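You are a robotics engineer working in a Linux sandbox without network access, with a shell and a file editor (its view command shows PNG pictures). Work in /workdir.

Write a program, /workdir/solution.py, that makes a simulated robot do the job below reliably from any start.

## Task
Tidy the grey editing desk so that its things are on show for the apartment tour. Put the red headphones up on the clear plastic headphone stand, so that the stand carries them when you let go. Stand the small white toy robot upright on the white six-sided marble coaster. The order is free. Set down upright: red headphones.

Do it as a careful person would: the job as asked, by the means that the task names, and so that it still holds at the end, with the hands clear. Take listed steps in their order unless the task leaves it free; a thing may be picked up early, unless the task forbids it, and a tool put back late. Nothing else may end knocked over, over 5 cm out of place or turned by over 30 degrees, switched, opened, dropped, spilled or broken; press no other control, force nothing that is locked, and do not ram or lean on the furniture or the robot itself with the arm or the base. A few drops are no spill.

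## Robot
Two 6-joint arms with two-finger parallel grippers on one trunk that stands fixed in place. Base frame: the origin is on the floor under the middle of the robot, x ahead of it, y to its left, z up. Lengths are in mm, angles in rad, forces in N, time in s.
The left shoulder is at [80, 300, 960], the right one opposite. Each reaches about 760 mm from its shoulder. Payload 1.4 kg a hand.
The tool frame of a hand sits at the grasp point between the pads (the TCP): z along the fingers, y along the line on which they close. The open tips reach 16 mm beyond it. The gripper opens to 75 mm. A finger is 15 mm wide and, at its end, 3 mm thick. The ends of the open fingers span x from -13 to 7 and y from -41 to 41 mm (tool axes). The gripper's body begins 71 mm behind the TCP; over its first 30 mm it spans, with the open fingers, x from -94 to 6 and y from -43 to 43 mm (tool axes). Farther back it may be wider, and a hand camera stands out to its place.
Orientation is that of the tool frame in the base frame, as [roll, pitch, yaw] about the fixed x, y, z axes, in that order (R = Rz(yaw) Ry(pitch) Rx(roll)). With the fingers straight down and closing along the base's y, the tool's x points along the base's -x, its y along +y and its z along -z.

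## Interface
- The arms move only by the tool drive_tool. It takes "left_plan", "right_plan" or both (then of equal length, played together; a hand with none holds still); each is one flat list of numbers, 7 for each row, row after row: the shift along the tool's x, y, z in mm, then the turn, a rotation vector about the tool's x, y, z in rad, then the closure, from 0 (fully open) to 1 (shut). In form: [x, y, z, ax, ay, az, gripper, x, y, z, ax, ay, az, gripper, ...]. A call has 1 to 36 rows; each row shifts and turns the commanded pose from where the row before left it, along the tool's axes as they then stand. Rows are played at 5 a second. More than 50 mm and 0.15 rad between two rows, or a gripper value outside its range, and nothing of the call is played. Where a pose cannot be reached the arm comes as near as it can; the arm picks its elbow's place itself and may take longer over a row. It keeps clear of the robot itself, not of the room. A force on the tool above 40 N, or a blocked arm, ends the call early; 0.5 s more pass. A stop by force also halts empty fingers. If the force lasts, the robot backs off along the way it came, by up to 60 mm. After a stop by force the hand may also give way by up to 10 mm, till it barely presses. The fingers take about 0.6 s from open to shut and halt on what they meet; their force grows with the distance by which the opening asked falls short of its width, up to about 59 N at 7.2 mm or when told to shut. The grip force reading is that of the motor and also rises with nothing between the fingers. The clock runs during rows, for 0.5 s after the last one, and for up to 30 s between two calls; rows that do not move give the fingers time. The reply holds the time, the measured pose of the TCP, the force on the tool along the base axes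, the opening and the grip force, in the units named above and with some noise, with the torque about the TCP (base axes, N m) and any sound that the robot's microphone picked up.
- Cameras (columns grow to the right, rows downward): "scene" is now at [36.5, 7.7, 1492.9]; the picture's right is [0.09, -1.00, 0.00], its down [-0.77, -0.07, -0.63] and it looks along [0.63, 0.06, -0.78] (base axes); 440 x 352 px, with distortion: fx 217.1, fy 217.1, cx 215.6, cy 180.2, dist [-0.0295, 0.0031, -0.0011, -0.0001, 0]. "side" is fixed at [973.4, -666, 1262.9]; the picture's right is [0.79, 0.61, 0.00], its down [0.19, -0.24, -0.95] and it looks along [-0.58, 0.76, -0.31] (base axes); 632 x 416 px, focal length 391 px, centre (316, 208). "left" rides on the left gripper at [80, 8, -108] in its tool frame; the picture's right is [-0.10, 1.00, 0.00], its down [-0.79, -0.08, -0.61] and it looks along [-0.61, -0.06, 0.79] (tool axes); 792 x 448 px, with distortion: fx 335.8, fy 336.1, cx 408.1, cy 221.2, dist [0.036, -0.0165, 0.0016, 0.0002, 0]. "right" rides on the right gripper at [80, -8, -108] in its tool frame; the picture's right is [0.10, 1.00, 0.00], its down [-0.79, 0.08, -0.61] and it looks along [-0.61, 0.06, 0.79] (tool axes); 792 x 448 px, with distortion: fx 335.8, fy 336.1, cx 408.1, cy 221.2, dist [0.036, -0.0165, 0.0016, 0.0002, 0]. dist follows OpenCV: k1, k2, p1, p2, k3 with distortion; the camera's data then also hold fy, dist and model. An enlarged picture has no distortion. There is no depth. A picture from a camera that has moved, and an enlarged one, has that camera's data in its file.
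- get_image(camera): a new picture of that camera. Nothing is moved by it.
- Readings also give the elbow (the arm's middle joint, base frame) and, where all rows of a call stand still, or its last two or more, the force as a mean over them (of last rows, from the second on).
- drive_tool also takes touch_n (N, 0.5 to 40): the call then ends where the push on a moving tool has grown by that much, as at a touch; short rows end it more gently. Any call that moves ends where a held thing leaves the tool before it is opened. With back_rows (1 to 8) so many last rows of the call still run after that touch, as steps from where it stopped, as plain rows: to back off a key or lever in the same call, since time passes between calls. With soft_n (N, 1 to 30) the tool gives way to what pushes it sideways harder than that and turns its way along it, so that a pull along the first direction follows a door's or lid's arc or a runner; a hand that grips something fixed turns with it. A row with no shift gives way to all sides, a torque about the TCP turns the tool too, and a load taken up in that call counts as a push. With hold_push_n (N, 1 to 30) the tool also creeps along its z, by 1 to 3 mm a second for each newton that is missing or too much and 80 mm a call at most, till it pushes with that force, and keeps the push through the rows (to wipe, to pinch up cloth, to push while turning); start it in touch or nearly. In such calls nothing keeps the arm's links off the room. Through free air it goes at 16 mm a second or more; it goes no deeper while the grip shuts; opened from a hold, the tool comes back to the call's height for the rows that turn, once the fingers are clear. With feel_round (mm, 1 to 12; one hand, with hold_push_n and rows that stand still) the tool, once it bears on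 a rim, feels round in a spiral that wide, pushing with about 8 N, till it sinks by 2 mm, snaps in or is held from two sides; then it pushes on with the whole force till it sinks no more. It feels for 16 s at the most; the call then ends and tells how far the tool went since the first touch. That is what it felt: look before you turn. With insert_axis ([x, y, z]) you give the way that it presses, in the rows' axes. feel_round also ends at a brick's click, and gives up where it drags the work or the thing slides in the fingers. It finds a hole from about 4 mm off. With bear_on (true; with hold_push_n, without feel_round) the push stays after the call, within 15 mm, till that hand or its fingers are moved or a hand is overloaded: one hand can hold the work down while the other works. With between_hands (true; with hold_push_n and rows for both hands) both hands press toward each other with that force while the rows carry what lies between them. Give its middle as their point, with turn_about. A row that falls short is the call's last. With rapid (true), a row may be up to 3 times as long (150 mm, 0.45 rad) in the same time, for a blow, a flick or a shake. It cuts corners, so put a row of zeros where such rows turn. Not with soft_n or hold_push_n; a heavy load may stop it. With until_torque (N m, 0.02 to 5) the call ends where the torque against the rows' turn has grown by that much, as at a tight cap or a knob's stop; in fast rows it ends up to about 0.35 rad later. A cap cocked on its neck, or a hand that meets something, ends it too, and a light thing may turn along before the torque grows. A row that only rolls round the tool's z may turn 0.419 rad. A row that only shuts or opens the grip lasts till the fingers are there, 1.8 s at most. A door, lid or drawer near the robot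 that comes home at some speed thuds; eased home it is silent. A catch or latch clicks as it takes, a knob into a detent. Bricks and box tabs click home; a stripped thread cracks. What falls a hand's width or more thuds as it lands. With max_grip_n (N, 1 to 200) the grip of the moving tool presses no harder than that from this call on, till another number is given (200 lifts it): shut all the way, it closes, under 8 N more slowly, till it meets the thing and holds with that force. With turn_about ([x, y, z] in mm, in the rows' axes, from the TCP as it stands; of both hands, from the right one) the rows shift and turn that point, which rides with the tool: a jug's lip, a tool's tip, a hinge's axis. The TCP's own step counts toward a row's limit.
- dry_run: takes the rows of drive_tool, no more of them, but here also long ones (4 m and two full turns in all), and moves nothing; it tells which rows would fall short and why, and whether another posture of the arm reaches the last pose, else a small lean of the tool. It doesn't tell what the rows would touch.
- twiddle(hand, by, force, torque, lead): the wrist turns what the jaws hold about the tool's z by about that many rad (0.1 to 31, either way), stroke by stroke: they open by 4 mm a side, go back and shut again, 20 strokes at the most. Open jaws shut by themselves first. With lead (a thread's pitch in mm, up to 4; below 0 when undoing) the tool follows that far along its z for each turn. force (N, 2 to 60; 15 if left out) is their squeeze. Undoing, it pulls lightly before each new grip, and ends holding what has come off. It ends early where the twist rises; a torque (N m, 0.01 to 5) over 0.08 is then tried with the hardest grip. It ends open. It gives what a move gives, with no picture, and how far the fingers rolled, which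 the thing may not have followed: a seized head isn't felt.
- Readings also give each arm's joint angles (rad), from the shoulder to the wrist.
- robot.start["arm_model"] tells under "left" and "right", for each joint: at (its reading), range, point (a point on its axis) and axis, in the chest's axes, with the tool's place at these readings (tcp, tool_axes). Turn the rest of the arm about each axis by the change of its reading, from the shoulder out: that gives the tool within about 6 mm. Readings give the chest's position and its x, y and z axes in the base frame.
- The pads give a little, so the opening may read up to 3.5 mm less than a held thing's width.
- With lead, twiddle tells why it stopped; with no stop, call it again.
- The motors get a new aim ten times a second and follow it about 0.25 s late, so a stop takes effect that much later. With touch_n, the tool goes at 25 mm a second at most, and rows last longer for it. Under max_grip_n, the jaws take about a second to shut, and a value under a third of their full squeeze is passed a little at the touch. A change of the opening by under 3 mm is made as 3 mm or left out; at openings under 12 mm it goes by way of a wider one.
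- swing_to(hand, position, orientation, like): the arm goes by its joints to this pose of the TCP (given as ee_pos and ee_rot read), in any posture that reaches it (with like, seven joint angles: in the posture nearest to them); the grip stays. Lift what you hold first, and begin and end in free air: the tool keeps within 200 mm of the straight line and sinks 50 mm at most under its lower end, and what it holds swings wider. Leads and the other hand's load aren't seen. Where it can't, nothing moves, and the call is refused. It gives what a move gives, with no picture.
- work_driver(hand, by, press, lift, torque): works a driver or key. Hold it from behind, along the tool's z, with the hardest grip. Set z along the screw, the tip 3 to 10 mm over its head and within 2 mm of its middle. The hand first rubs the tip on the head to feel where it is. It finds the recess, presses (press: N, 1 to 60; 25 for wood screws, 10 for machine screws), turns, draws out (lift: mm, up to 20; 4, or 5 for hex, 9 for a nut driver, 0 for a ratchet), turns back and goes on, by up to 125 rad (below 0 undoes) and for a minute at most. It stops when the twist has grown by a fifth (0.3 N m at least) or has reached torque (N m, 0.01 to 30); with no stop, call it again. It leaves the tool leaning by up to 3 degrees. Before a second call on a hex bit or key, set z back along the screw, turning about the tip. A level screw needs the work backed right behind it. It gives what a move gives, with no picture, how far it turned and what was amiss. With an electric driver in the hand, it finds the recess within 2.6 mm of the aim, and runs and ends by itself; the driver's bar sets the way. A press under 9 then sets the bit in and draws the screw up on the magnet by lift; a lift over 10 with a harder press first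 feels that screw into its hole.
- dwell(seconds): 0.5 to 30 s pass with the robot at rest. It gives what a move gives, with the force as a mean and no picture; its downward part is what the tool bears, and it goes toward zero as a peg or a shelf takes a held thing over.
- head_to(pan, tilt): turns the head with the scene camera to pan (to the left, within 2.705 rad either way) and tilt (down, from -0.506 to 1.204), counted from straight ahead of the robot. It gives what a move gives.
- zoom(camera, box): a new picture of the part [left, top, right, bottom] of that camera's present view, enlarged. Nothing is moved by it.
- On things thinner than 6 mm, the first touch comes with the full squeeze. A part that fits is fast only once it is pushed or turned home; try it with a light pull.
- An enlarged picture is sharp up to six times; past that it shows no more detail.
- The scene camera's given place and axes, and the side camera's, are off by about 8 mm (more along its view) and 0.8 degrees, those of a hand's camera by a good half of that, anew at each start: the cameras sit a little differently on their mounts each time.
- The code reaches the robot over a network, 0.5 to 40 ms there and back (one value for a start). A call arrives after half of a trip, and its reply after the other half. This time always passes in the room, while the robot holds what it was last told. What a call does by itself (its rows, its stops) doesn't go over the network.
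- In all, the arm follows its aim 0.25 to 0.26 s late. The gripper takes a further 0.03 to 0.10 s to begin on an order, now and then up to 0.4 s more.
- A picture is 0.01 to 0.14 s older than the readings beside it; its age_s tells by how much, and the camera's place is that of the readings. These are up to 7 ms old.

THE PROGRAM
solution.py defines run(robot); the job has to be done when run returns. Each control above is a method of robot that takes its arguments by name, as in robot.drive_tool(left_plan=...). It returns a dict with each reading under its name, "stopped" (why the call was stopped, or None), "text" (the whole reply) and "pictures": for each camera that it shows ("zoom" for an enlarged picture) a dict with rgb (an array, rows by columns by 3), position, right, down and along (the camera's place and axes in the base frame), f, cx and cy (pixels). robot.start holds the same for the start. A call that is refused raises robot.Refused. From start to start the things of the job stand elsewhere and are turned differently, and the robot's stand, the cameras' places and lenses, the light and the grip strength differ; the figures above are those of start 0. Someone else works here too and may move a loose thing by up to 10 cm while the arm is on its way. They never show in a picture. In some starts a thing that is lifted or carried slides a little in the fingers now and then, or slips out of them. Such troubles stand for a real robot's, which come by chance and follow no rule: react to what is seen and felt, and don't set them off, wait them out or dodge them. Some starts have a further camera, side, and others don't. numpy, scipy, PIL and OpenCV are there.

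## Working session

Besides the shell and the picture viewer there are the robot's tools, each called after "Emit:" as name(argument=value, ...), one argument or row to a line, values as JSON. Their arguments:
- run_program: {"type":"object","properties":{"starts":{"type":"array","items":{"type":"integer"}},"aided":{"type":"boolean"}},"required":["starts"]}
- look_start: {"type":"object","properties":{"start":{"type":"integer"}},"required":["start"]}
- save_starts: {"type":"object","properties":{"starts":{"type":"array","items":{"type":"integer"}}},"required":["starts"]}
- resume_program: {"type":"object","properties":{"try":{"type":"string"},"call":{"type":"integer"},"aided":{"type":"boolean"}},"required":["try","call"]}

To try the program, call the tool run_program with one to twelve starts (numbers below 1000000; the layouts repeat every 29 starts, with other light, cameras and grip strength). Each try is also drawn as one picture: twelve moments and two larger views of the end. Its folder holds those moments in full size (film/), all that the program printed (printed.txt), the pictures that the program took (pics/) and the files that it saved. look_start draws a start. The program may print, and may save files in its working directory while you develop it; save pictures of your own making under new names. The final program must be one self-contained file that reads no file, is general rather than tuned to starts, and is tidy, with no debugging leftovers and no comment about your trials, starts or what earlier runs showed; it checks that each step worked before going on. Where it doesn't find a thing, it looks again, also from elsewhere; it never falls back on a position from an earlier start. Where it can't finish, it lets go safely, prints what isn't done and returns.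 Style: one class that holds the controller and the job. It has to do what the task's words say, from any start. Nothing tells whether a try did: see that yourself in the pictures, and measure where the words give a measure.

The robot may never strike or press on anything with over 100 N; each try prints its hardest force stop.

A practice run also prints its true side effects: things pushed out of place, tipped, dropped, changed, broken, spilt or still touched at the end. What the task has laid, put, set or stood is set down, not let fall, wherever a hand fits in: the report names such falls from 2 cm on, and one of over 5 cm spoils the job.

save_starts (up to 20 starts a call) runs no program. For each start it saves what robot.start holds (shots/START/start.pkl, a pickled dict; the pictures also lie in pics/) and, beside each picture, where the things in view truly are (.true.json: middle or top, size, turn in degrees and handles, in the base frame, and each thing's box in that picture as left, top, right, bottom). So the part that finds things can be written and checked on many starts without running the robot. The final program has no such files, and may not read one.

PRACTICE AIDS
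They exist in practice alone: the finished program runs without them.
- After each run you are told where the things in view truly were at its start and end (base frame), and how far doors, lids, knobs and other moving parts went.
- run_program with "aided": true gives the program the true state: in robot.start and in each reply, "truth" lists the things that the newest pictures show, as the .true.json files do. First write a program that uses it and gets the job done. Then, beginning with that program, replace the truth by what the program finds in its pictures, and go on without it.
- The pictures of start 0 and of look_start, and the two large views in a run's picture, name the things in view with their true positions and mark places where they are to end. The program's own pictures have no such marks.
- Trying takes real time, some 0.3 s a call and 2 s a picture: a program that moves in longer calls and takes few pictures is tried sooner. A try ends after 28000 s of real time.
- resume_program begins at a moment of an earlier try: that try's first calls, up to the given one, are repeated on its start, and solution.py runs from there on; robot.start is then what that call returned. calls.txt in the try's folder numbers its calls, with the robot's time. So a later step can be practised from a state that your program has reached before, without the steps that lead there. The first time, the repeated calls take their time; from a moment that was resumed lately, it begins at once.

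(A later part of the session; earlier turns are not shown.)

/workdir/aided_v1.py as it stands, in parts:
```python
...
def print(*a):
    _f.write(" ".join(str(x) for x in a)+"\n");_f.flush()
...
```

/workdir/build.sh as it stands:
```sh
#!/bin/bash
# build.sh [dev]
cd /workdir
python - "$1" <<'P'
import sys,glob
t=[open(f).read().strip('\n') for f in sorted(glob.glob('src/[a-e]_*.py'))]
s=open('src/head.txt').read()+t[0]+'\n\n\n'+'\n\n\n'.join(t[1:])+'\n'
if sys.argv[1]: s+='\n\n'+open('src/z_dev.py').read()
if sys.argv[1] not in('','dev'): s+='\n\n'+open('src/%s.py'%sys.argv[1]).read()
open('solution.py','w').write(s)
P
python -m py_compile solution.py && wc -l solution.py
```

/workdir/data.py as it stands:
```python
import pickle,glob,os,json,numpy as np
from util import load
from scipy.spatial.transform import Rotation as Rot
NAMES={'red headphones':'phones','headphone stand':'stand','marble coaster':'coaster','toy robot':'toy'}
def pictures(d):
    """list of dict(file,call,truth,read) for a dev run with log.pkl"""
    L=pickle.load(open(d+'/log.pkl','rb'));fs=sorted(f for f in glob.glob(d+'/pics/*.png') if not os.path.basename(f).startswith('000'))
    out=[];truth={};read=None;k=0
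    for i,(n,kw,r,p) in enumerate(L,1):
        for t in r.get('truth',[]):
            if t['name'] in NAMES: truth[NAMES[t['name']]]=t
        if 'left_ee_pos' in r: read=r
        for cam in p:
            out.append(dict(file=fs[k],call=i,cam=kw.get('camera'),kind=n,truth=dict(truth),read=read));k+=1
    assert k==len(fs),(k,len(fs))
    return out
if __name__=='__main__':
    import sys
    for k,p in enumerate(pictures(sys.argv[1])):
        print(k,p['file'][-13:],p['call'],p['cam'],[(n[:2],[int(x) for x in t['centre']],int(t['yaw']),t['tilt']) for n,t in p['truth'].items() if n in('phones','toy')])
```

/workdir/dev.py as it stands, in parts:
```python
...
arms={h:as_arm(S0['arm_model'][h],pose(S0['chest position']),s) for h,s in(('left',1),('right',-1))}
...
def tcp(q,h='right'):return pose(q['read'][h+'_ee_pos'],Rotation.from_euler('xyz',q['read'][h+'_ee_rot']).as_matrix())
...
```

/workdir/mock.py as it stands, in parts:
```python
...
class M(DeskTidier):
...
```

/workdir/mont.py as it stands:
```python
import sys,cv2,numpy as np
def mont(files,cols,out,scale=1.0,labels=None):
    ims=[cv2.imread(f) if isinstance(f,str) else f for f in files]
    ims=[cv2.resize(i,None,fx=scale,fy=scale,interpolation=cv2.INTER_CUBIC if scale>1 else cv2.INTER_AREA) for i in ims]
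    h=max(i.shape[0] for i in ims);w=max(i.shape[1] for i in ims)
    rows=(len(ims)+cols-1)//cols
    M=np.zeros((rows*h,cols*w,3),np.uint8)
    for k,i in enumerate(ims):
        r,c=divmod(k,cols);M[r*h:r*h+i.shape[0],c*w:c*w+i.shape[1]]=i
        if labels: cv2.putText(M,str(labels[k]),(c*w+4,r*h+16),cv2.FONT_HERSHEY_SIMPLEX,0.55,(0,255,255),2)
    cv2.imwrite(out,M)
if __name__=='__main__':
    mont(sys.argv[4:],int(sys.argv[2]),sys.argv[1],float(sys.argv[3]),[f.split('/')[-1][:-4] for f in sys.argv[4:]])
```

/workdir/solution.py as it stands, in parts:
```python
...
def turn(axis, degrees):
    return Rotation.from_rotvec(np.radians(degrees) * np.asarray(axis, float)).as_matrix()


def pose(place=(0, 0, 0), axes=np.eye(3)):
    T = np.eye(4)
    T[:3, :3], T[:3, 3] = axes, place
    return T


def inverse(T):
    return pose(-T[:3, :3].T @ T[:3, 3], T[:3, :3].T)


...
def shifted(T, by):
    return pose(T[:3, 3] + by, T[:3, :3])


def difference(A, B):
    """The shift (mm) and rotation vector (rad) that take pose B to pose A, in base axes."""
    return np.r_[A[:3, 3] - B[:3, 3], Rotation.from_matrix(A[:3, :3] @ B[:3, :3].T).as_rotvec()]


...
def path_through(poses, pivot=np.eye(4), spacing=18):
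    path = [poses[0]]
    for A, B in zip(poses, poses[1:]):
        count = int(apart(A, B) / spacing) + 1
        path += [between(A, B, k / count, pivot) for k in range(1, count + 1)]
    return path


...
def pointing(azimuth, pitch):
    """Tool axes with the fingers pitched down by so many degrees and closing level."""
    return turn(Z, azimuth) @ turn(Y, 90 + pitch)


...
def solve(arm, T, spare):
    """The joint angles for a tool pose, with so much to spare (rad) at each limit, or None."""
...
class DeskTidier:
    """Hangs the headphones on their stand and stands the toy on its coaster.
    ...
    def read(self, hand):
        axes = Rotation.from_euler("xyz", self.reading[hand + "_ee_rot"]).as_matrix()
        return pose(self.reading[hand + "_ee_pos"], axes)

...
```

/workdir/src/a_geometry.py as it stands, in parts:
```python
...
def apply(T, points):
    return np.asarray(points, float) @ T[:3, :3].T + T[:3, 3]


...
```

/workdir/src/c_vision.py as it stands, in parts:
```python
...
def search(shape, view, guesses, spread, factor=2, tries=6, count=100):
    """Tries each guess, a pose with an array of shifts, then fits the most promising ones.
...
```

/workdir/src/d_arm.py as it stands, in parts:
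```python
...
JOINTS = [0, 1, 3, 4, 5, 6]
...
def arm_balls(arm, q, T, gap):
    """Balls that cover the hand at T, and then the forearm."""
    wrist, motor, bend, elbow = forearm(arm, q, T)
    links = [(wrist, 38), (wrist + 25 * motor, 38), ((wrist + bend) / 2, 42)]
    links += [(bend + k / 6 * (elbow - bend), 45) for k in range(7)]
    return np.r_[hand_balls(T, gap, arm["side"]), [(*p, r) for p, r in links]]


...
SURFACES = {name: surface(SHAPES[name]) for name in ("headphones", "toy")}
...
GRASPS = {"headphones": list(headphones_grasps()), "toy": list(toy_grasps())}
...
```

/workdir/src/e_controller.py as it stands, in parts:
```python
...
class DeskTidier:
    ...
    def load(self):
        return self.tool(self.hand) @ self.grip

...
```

View /workdir/v/a.png

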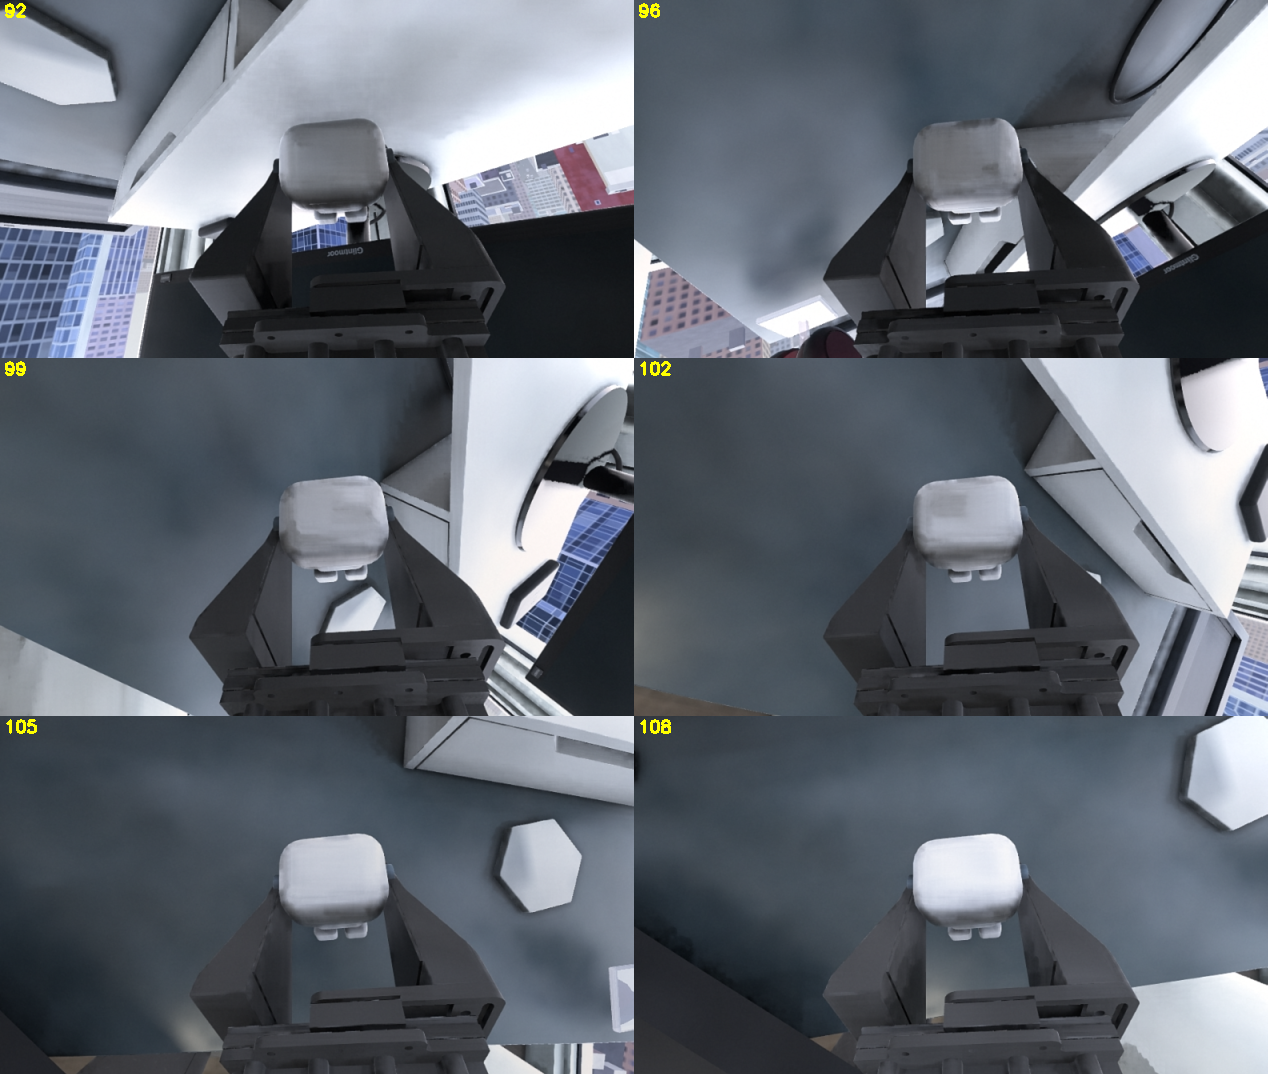

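View /workdir/start0/pics/000_side.png

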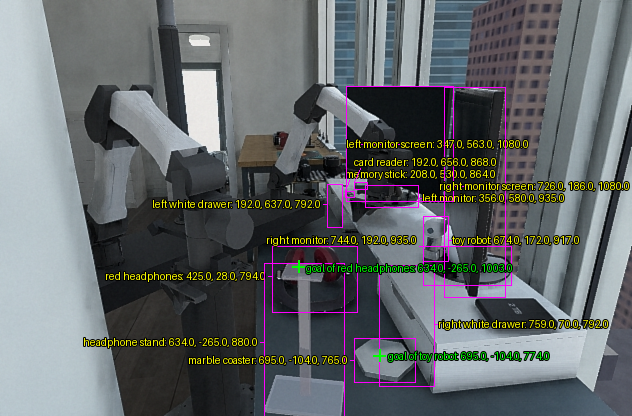

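```bash
cd /workdir && cp solution.py /tmp/sol_keep.py && cat > src/body.py <<'E'
def run(robot):
    c = DeskTidier(robot); rng = np.random.default_rng(1); out = []
    while len(out) < 500:
        hand = ("left", "right")[len(out) % 2]
        T = pose((rng.uniform(170, 400), rng.uniform(-250, 250), rng.uniform(780, 1000)),
                 pointing(rng.uniform(-100, 100), rng.uniform(20, 110)) @ turn(Z, rng.uniform(-100, 100)))
        q = solve(c.arms[hand], T, 0.05)
        if q is None: continue
        path = path_through([c.read(hand), shifted(T, 150 * X + 100 * Z), T], spacing=200)
        steps = [difference(inverse(A) @ B, pose()) for A, B in zip(path, path[1:])]
        try: r = robot.dry_run(**{hand + "_plan": [float(v) for s in steps for v in (*s, 0.0)]})
        except robot.Refused as e:
            print(e); continue
        out.append((hand, T, q, len(steps), r["text"]))
    pickle.dump(out, open("body.pkl", "wb"))
E
./build.sh body
```

```text
1463 solution.py
```

Emit:
run_program(
  starts=[0],
  aided=true,
)

```text
start 0: the program ran to its end; ended at 1 s after 500 calls; force stops 0; side effects: none; picture: runs/018_start0/film.png
truly, at the start (base frame, mm): red headphones middle [425.0, 28.0, 794.0], turned 45.0 degrees; headphone stand middle [634.0, -265.0, 880.0], turned -151.0 degrees; toy robot middle [674.0, 172.0, 917.0], turned -93.0 degrees; marble coaster middle [695.0, -104.0, 765.0], turned 142.0 degrees; wide video plug middle [273.0, 416.0, 764.0], turned -148.0 degrees; left monitor middle [356.0, 580.0, 935.0], turned -26.0 degrees; memory stick middle [208.0, 530.0, 864.0], turned -41.0 degrees; left monitor screen middle [347.0, 563.0, 1080.0], turned to -0.0 degrees (shut -2.0, open 18.0); right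 desk drawer middle [560.0, -45.0, 683.0], slid to 0.0 (shut 0.0, open 180.0); right monitor middle [744.0, 192.0, 935.0], turned -66.0 degrees; right monitor screen middle [726.0, 186.0, 1080.0], turned to -0.0 degrees (shut -2.0, open 18.0); left white drawer middle [192.0, 637.0, 792.0], slid to 0.0 (shut 0.0, open 180.0); card reader middle [192.0, 656.0, 868.0], turned -57.0 degrees; plug adapter middle [122.0, 631.0, 863.0], turned -20.0 degrees; right white drawer middle [759.0, 70.0, 792.0], slid to 0.0 (shut 0.0, open 180.0)
truly, at the end (base frame, mm): red headphones middle [425.0, 28.0, 794.0], turned 45.0 degrees; headphone stand middle [634.0, -265.0, 880.0], turned -151.0 degrees; toy robot middle [674.0, 172.0, 917.0], turned -93.0 degrees; marble coaster middle [695.0, -104.0, 765.0], turned 142.0 degrees; wide video plug middle [273.0, 416.0, 764.0], turned -148.0 degrees; left monitor middle [356.0, 580.0, 935.0], turned -26.0 degrees; memory stick middle [208.0, 530.0, 864.0], turned -41.0 degrees; left monitor screen middle [347.0, 563.0, 1080.0], turned to -0.0 degrees (shut -2.0, open 18.0); right desk drawer middle [560.0, -45.0, 683.0], slid to 0.0 (shut 0.0, open 180.0); right monitor middle [744.0, 192.0, 935.0], turned -66.0 degrees; right monitor screen middle [726.0, 186.0, 1080.0], turned to -0.0 degrees (shut -2.0, open 18.0); left white drawer middle [192.0, 637.0, 792.0], slid to 0.0 (shut 0.0, open 180.0); card reader middle [192.0, 656.0, 868.0], turned -57.0 degrees; plug adapter middle [122.0, 631.0, 863.0], turned -20.0 degrees; right white drawer middle [759.0, 70.0, 792.0], slid to 0.0 (shut 0.0, open 180.0)
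truly, parts that move: left monitor screen turns from -2 (shut) to 18 (open) degrees: -0 at the start, -0 to -0 on the way, -0 at the end; right desk drawer slides from 0 (shut) to 180 (open) mm: 0 at the start, 0 to 0 on the way, 0 at the end; right monitor screen turns from -2 (shut) to 18 (open) degrees: -0 at the start, -0 to -0 on the way, -0 at the end; left white drawer slides from 0 (shut) to 180 (open) mm: 0 at the start, 0 to 0 on the way, 0 at the end; right white drawer slides from 0 (shut) to 180 (open) mm: 0 at the start, 0 to 0 on the way, 0 at the end
```

```bash
cd /workdir && ./build.sh dev && cat > t15.py <<'E'
from mock import *
import re,collections
D=pickle.load(open('runs/018_start0/body.pkl','rb'))
print(collections.Counter(re.sub(r'[\d.]+','#',t)[:150] for *_,t in D).most_common(8))
m=M(0);S=[]
for h,T,q,n,t in D:
    last=re.search(r'row %d: ([^;)]*)'%n,t)
    if last and 'body' not in last[1]:continue
    S.append((bool(last),arm_balls(m.arms[h],q,T,75),T,h))
print(len(S),sum(s[0] for s in S))
from scipy.optimize import differential_evolution as de
B=np.array([s[1] for s in S]);y=np.array([s[0] for s in S])
def dist(p):
    x1,w,z0,z1=p
    d=np.maximum.reduce([B[...,0]-x1,abs(B[...,1])-w,z0-B[...,2],B[...,2]-z1])-B[...,3]
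    return d[:,:-2].min(1)
def loss(p):
    d=dist(p);return np.log1p(np.exp(np.clip(np.where(y,d,-d)/4,-30,6))).sum()
r=de(loss,[(100,300),(50,450),(500,950),(900,1500)],seed=0,maxiter=60)
d=dist(r.x);print(r.x,r.fun,((d<0)!=y).sum());print(np.sort(d[y])[-12:],np.sort(d[~y])[:12])
E
python t15.py
```

```text
1446 solution.py
[('every row is in reach', 240), ('left hand would fall short: row #, # (row #: joint # at its end (# is at the shoulder); short by # mm and # rad; another posture of the arm reaches th', 45), ('right hand would fall short: row #, # (row #: joint # at its end (# is at the shoulder); short by # mm and # rad; another posture of the arm reaches t', 37), ('left hand would fall short: row # (row #: joint # at its end (# is at the shoulder); short by # mm and # rad; another posture of the arm reaches the l', 30), ("right hand would fall short: row # (row #: the arm would meet the robot's body; short by # mm and # rad; no clear posture reaches the last pose from h", 27), ('right hand would fall short: row # (row #: joint # at its end (# is at the shoulder); short by # mm and # rad; another posture of the arm reaches the ', 27), ("left hand would fall short: row # (row #: the arm would meet the robot's body; short by # mm and # rad; no clear posture reaches the last pose from he", 24), ('right hand would fall short: row #, #, # (row #: joint # at its end (# is at the shoulder); short by # mm and # rad; another posture of the arm reache', 15)]
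500 51
[165.6 334.5 947.8 906.5] 79.23511023358927 35
[ 4.3  4.4  4.8  5.1  5.3  6.5  6.5  9.  12.7 25.6 30.2 31.7] [-13.   -7.5  -6.   -6.   -5.9  -5.6  -5.1  -2.7  -1.7  -0.7  -0.2  -0.2]
```

```bash
cd /workdir && cat >> t15.py <<'E'
for p in ([175,400,900,965],[180,400,940,960],[190,400,920,960]):
    d=dist(p);print(p,((d<0)!=y).sum(),np.sort(d[y])[-8:],np.sort(d[~y])[:8])
d=dist(r.x)
for k in np.argsort(-d*y)[:8]:print(S[k][3],S[k][2][:3,3],S[k][2][:3,2],d[k],B[k][np.argmin(B[k][:-2,0])])
def dist2(p):
    x1,w,z0,z1,x2,w2,z2=p
    d=np.maximum.reduce([B[...,0]-x1,abs(B[...,1])-w,z0-B[...,2],B[...,2]-z1])-B[...,3]
    e=np.maximum.reduce([B[...,0]-x2,abs(B[...,1])-w2,B[...,2]-z2])-B[...,3]
    return np.minimum(d,e)[:,:-2].min(1)
def loss2(p):
    d=dist2(p);return np.log1p(np.exp(np.clip(np.where(y,d,-d)/4,-30,12))).sum()
r=de(loss2,[(100,300),(150,450),(800,960),(930,1050),(0,250),(20,300),(700,1500)],seed=0,maxiter=80,popsize=10)
d=dist2(r.x);print(r.x,r.fun,((d<0)!=y).sum());print(np.sort(d[y])[-12:],np.sort(d[~y])[:12])
for p in pictures('runs/017_start211'):
    if p['call'] in(185,212,216):
        T=tcp(p,'left');b=arm_balls(m.arms['left'],np.array(p['read']['left_joint angles'])[JOINTS],T,75);print(p['call'],b[np.argmin(b[:-2,0]-b[:-2,3])])
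E
python t15.py | tail -18
```

```text
[165.6 334.5 947.8 906.5] 79.23511023358927 35
[ 4.3  4.4  4.8  5.1  5.3  6.5  6.5  9.  12.7 25.6 30.2 31.7] [-13.   -7.5  -6.   -6.   -5.9  -5.6  -5.1  -2.7  -1.7  -0.7  -0.2  -0.2]
[175, 400, 900, 965] 148 [-21.9 -21.2 -20.7 -19.5 -16.8 -12.7   0.1  10.1] [-53.2 -50.5 -50.3 -50.3 -50.2 -49.6 -48.9 -48.7]
[180, 400, 940, 960] 135 [-19.2 -17.7 -16.4 -14.5 -10.3  -6.7   5.1  13.4] [-49.6 -48.  -47.8 -41.7 -39.7 -33.4 -33.  -31.9]
[190, 400, 920, 960] 166 [-26.4 -25.4 -25.2 -23.9 -23.5 -23.3   1.2   3.4] [-54.7 -53.7 -48.  -47.8 -41.7 -40.3 -40.2 -40.1]
left [204.3 -17.2 783. ] [ 0.  -0.4 -0.9] 31.684937914403775 [ 158.7  135.1 1139.2   45. ]
right [ 182.9 -206.   959.1] [ 0.6  0.6 -0.6] 30.218355729629934 [ -98.  -321.6 1062.6   45. ]
right [ 289.4 -158.3  832.3] [ 0.6  0.5 -0.6] 25.57017167844134 [  71.  -295.5 1150.1   45. ]
right [172.  -65.2 816.6] [-0.3 -0.  -1. ] 12.739748584500148 [123.3 -79.9 941.2  18. ]
right [197.9  52.1 832.1] [ 0.4  0.  -0.9] 8.989566434306028 [ 92.4  10.2 904.5  18. ]
right [272.1  21.5 867.7] [ 0.9  0.2 -0.3] 6.514788740975291 [  95.6 -168.9 1146.9   45. ]
right [214.5 -24.8 842.4] [ 0.4  0.6 -0.7] 6.501436343400059 [  90.  -258.1 1157.2   45. ]
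right [215.4 -11.4 864.9] [ 0.7  0.3 -0.7] 5.313810429250793 [  73.6 -173.6 1162.9   45. ]
[100.8 274.7 960.  930.  146.8 255.3 857.9] 47.889912971508735 18
[-1.5 -1.1 -0.8  0.2  1.4  2.2  2.4  2.6  4.   4.5  6.7 17. ] [-36.8 -19.4 -13.6 -10.4  -1.3  -0.8  -0.6  -0.5  -0.    0.3   0.8   1.3]
185 [ 120.8  177.  1167.5   45. ]
212 [ 130.3  204.3 1199.1   45. ]
216 [ 142.1  189.2 1161.8   45. ]
```

```bash
cd /workdir && cat > t16.py <<'E'
from mock import *
m=M(0)
for p in pictures('runs/017_start211'):
    if p['call'] in(185,216):
        T=tcp(p,'left');q=np.array(p['read']['left_joint angles'])[JOINTS];b=arm_balls(m.arms['left'],q,T,75);print(p['call'],q*57.3,T[:3].T);print(b[-16:].T)
print(m.arms['left']['range']*57.3, m.arms['left']['points'])
import re
D=pickle.load(open('runs/018_start0/body.pkl','rb'))
for h,T,q,n,t in D:
    last=re.search(r'row %d: ([^;)]*)'%n,t)
    if last and 'body' in last[1]:
        b=arm_balls(m.arms[h],q,T,75);k=np.argmin(b[:-7,0]-b[:-7,3]);print(h[0],T[:3,3].round(),(q*57.3).round(),k,b[k].round(),re.search(r'row %d: .*?short by ([\d.]+)'%n,t)[1])
E
python t16.py | cut -c1-170 | head -72
```

```text
185 [ 63.7  11.  130.5  36.5 111.2 -84.2] [[  0.8   0.5   0.4]
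 [  0.5  -0.8   0.1]
 [  0.3   0.1  -0.9]
 [271.5 100.  851.4]]
[[ 200.6  187.   243.   258.6  274.2  301.6  198.3  209.4  189.   179.6  164.9  150.2  135.5  120.8  106.1   91.4]
 [  63.6   58.3   81.6   91.8  102.   119.9   20.1   -2.3   39.    57.8   87.6  117.4  147.2  177.   206.8  236.6]
 [ 938.5  975.8  954.3  961.5  968.6  981.1  992.   992.9 1028.3 1064.5 1090.3 1116.  1141.8 1167.5 1193.3 1219. ]
 [  33.    34.     8.     8.     8.    18.    38.    38.    42.    45.    45.    45.    45.    45.    45.    45. ]]
216 [ 53.5  12.1 133.8  29.2  98.7 -94.8] [[  0.8   0.5   0.2]
 [  0.5  -0.8   0.1]
 [  0.2   0.   -1. ]
 [285.4 110.9 818.5]]
[[ 230.7  223.8  275.2  291.9  308.6  337.8  243.5  258.3  229.9  216.3  197.7  179.2  160.7  142.1  123.6  105.1]
 [  85.9   85.1  104.5  115.1  125.7  144.2   52.2   32.2   70.6   88.9  114.   139.1  164.1  189.2  214.3  239.4]
 [ 920.1  959.5  926.2  929.4  932.5  938.   978.7  980.8 1013.8 1049.  1077.2 1105.4 1133.6 1161.8 1190.  1218.2]
 [  33.    34.     8.     8.     8.    18.    38.    38.    42.    45.    45.    45.    45.    45.    45.    45. ]]
[[-148.  -88.    2.  -88.    2. -118.]
 [ 173.  118.  175.   88.  178.  118.]] [[  60.1  299.9  919.2]
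 [  80.1  300.   960.1]
 [ 198.4  300.7 1196.1]
 [ 441.   302.  1127. ]
 [ 481.   302.3 1053.3]
 [ 441.7  301.8 1017.7]]
r [246. 144. 847.] [ 82.  57.  61.  64. 148.  72.] 26 [ 134.  198. 1007.   42.] 55.0
r [194.  67. 864.] [71. 30. 92. 47. 95. 11.] 23 [146. -20. 955.  18.] 10.0
l [253. 130. 786.] [ 50.   3. 159. -12. 112.  38.] 23 [127. 156. 825.  18.] 68.0
r [197. -70. 801.] [ 82.  10. 153.  -9. 130.   5.] 26 [ 92. -72. 979.  42.] 66.0
r [215. -11. 865.] [ 84.  10. 137.   6. 130. -29.] 26 [  90.  -17. 1025.   42.] 13.0
r [194. -53. 810.] [ 73.  16. 129.  25. 106. -13.] 26 [ 150.   -6. 1011.   42.] 45.0
r [211. 161. 846.] [ 83.  42.  84.  30. 120.  -8.] 26 [ 120.  159. 1034.   42.] 20.0
l [ 210. -215.  796.] [ 75.  45. 120. -47.  80. -72.] 11 [ 119. -166.  809.   17.] 80.0
l [179. 134. 833.] [ 75. -13. 155.  24. 102. -60.] 11 [ 81. 120. 866.  17.] 49.0
r [ 289. -158.  832.] [ 23. -13. 170. -28.  76.   1.] 26 [ 201. -240. 1007.   42.] 11.0
r [224. 202. 842.] [ 71.  35. 101.   4.  73. -66.] 10 [139. 167. 892.  17.] 4.0
l [174.  69. 851.] [ 69. -26. 170. -15. 101.  14.] 26 [ 111.  171. 1026.   42.] 23.0
r [ 176. -180.  845.] [ 64.  -6. 145.  46. 120.  57.] 23 [  58. -174.  910.   18.] 12.0
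l [ 205. -199.  859.] [ 84.  34. 117. -32. 114. -35.] 26 [101. -79. 994.  42.] 33.0
l [189. -64. 869.] [ 83.  33.  92.  52. 128.  37.] 23 [ 80.  -5. 923.  18.] 10.0
l [204. 151. 829.] [ 79.  -6. 159.   9. 136.  14.] 26 [  96.  117. 1000.   42.] 52.0
l [ 183. -235.  804.] [ 87.  48. 105. -33. 124.  -1.] 26 [  83. -121.  946.   42.] 80.0
r [302. -22. 782.] [ 73.  41. 131. -21. 143. -45.] 26 [153.  10. 905.  42.] 32.0
l [189.  43. 790.] [ 78.  23. 127.  23. 111. -17.] 26 [129. -13. 984.  42.] 68.0
r [197.  97. 844.] [71. 30. 98. 33. 94. 20.] 23 [135.   4. 919.  18.] 8.0
l [198. 127. 852.] [ 82. -26. 171.   0. 118. -61.] 26 [  79.  171. 1012.   42.] 43.0
r [197.  72. 834.] [ 86.  23. 141. -37. 131.  -6.] 26 [ 79. -12. 980.  42.] 64.0
l [216. -23. 836.] [ 74.   9. 140.  -5.  99. -48.] 26 [ 139.   33. 1023.   42.] 23.0
r [ 183. -206.  959.] [  8. -75. 154.  51.  61.  -4.] 26 [  93. -296. 1126.   42.] 82.0
r [ 229. -137.  802.] [ 62.   1. 154.  11. 128.  68.] 23 [  99. -120.  832.   18.] 66.0
l [ 245. -163.  783.] [ 68.  47. 131. -56. 102. 106.] 23 [ 126. -138.  841.   18.] 46.0
l [ 223. -238.  789.] [ 83.  64.  58.  41. 138.  82.] 23 [  89. -233.  796.   18.] 119.0
l [181. 205. 801.] [ 69.  -6. 161.  18. 122.  13.] 23 [ 88. 264. 878.  18.] 72.0
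r [174. -40. 806.] [ 62.  11. 135.  28.  97.  91.] 23 [ 84. -11. 903.  18.] 36.0
l [197. 189. 846.] [ 12.  -8. 149.  47.  77.  90.] 4 [160. 218. 875.  19.] 14.0
l [228. 160. 823.] [ 71.   7. 148.  36. 145. 113.] 26 [133.  90. 986.  42.] 91.0
l [204. -17. 783.] [ 59.  25. 124.  12.  79.  10.] 23 [160.  85. 858.  18.] 15.0
l [234.  88. 833.] [ 67.  -1. 149.   4. 113. -20.] 26 [ 148.   88. 1024.   42.] 14.0
r [214. -25. 842.] [ 55.  -4. 160. -24.  89.  45.] 23 [103. -96. 868.  18.] 4.0
l [173. -31. 884.] [ 82.  20. 106.  43. 111.  -8.] 26 [ 113.  -65. 1083.   42.] 4.0
r [ 258. -165.  855.] [ 66.  32. 119.  70. 152.  90.] 23 [ 129. -128.  845.   18.] 55.0
r [203. 172. 849.] [ 81.  29. 119. -22. 116.  12.] 26 [ 120.   66. 1011.   42.] 56.0
l [188. 137. 818.] [ 72. -22. 170.  -1. 124.  37.] 23 [ 68. 196. 838.  18.] 61.0
r [230.  90. 795.] [ 77.  40.  99.  27. 108. -40.] 26 [154. 113. 989.  42.] 54.0
l [190. 175. 787.] [ -9.  26. 164. -11.  29.  -3.] 23 [ 95. 261. 830.  18.] 77.0
r [198.  52. 832.] [ 73.  29. 102.  40. 111.  48.] 23 [ 92.  10. 905.  18.] 7.0
l [223. -86. 826.] [ 78.  27. 115.   9. 111. -22.] 26 [ 140.  -66. 1018.   42.] 23.0
r [240. -19. 837.] [ 53.   6. 165. -47.  95.  63.] 23 [114. -60. 857.  18.] 26.0
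r [ 182. -164.  784.] [ 91.  15. 162.  -3. 136.  -9.] 26 [  58. -117.  938.   42.] 98.0
l [256. -28. 837.] [ 56.  19. 159. -61.  95.  64.] 23 [129.  18. 846.  18.] 45.0
r [172. -65. 817.] [ 51.  24. 119.  46.  79.  45.] 23 [123. -80. 941.  18.] 9.0
l [ 232. -161.  832.] [ 79.  42.  87.  25. 114. -17.] 26 [ 149. -151. 1024.   42.] 14.0
r [278. 181. 789.] [ 78.  50. 112. -40. 117. -62.] 26 [144.  86. 912.  42.] 25.0
r [272.  21. 868.] [ 75.  15. 144. -33. 144.  32.] 26 [ 132.  -35. 1004.   42.] 52.0
```

```bash
cd /workdir && python - <<'E'
from dev import *
ims=[];lab=[]
for s in (19,211,24):
    d='runs/017_start%d'%s
    P=[p for p in pictures(d) if p['file'].endswith('left.png')][-4:]
    for p in (P[0],P[1],P[2]):ims.append(p['file']);lab.append('%d %d'%(s,p['call']))
mont(ims,3,'v/a.png',0.55,lab)
E
```

```text
(no output)
```

View /workdir/v/a.png

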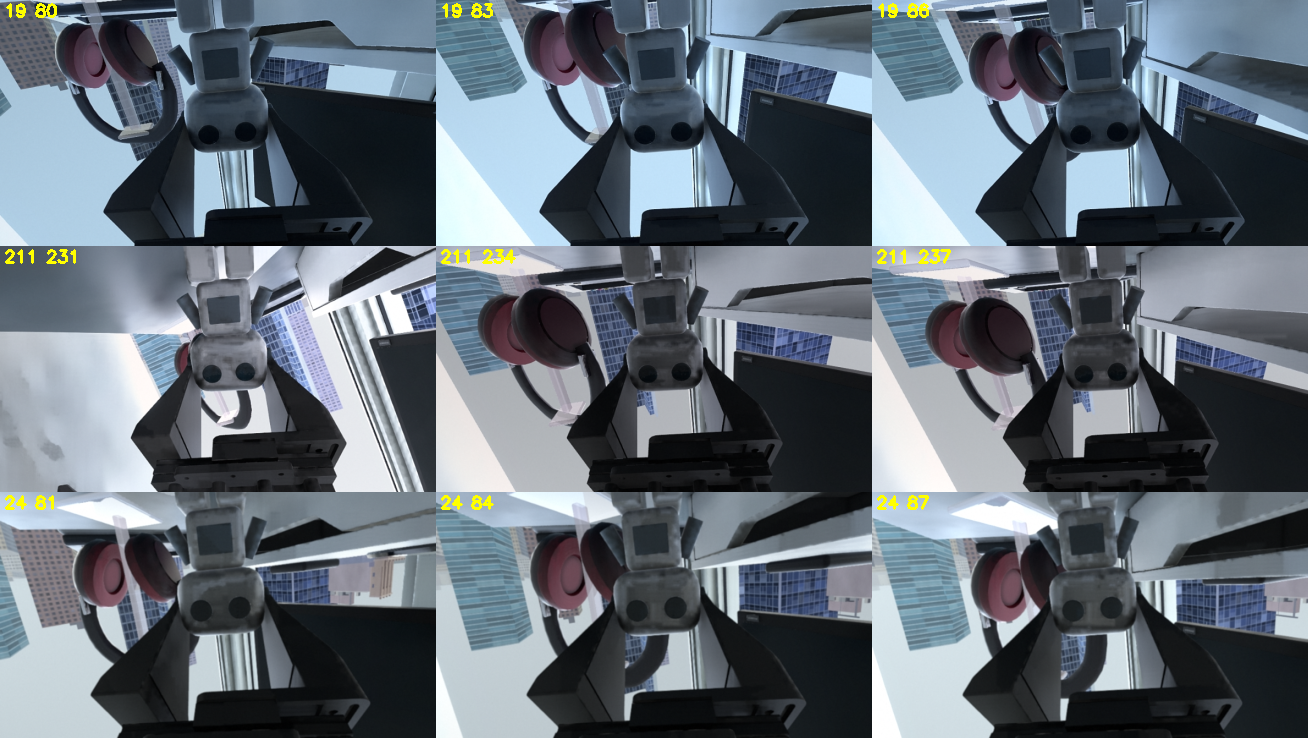

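```bash
cd /workdir && cat ed.py && python - <<'E'
from dev import *
for i,(c,g,o) in enumerate(GRASPS['headphones']):print(i,round(c,1),g[:3,3],g[:3,2].round(2),g[:3,0].round(2))
for a in (101,90,85,75,65,45):print(a,-apply(pose(axes=turn(X,a)),SURFACES['headphones'])[:,2].min())
E
```

```text
class Ed:
    def __init__(s,p='/workdir/src/e_controller.py'):s.p=p;s.s=open(p).read()
    def rep(s,a,b):
        assert s.s.count(a)==1,(s.s.count(a),a)
        s.s=s.s.replace(a,b)
    def fn(s,name,text):
        import re
        m=re.search(r'^( *)def %s\(.*?(?=^\1def |^\1# ---|^def |^class |\Z)'%name,s.s,re.S|re.M);assert m,name
        tail=m.group(0)[len(m.group(0).rstrip('\n')):]
        s.s=s.s[:m.start()]+(text.strip('\n')+tail if text.strip() else '')+s.s[m.end():]
    def save(s):open(s.p,'w').write(s.s)
0 0.0 [-85.   0.  48.] [ 0. -1.  0.] [-0.3 -0.  -0.9]
1 1.5 [-85.   0.  48.] [-0.1 -1.  -0.2] [-0.3  0.3 -0.9]
2 3.5 [-85.   0.  48.] [-0.1 -1.  -0.2] [ 0.3 -0.3  0.9]
3 1.5 [-85.   0.  48.] [ 0.1 -1.   0.2] [-0.3 -0.3 -0.9]
4 5.0 [-85.   0.  48.] [-0.1 -0.9 -0.5] [ 0.3 -0.5  0.8]
5 3.0 [-85.   0.  48.] [ 0.1 -0.9  0.5] [-0.3 -0.5 -0.8]
6 6.5 [-85.   0.  48.] [-0.2 -0.7 -0.7] [ 0.2 -0.7  0.7]
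7 2.0 [-69.   0.  75.] [ 0. -1.  0.] [-0.7 -0.  -0.7]
8 4.0 [-69.   0.  75.] [ 0. -1.  0.] [0.7 0.  0.7]
9 5.5 [-69.   0.  75.] [-0.2 -1.  -0.2] [ 0.7 -0.3  0.7]
10 3.5 [-69.   0.  75.] [ 0.2 -1.   0.2] [-0.7 -0.3 -0.7]
11 7.0 [-69.   0.  75.] [-0.3 -0.9 -0.4] [ 0.6 -0.5  0.6]
12 5.0 [-69.   0.  75.] [ 0.3 -0.9  0.4] [-0.6 -0.5 -0.6]
13 8.5 [-69.   0.  75.] [-0.5 -0.7 -0.5] [ 0.5 -0.7  0.5]
14 6.5 [-69.   0.  75.] [ 0.5 -0.7  0.5] [-0.5 -0.7 -0.5]
15 0.0 [85.  0. 48.] [ 0. -1.  0.] [ 0.3 -0.  -0.9]
16 1.5 [85.  0. 48.] [ 0.1 -1.  -0.2] [ 0.3  0.3 -0.9]
17 3.5 [85.  0. 48.] [ 0.1 -1.  -0.2] [-0.3 -0.3  0.9]
18 1.5 [85.  0. 48.] [-0.1 -1.   0.2] [ 0.3 -0.3 -0.9]
19 5.0 [85.  0. 48.] [ 0.1 -0.9 -0.5] [-0.3 -0.5  0.8]
20 3.0 [85.  0. 48.] [-0.1 -0.9  0.5] [ 0.3 -0.5 -0.8]
21 6.5 [85.  0. 48.] [ 0.2 -0.7 -0.7] [-0.2 -0.7  0.7]
22 2.0 [69.  0. 75.] [ 0. -1.  0.] [ 0.7 -0.  -0.7]
23 4.0 [69.  0. 75.] [ 0. -1.  0.] [-0.7  0.   0.7]
24 5.5 [69.  0. 75.] [ 0.2 -1.  -0.2] [-0.7 -0.3  0.7]
25 3.5 [69.  0. 75.] [-0.2 -1.   0.2] [ 0.7 -0.3 -0.7]
26 7.0 [69.  0. 75.] [ 0.3 -0.9 -0.4] [-0.6 -0.5  0.6]
27 5.0 [69.  0. 75.] [-0.3 -0.9  0.4] [ 0.6 -0.5 -0.6]
28 8.5 [69.  0. 75.] [ 0.5 -0.7 -0.5] [-0.5 -0.7  0.5]
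29 6.5 [69.  0. 75.] [-0.5 -0.7  0.5] [ 0.5 -0.7 -0.5]
101 33.52640272635947
90 42.60000000000001
85 47.74133479293385
75 58.5883991687654
65 68.59330652269156
45 88.3500653798238
```

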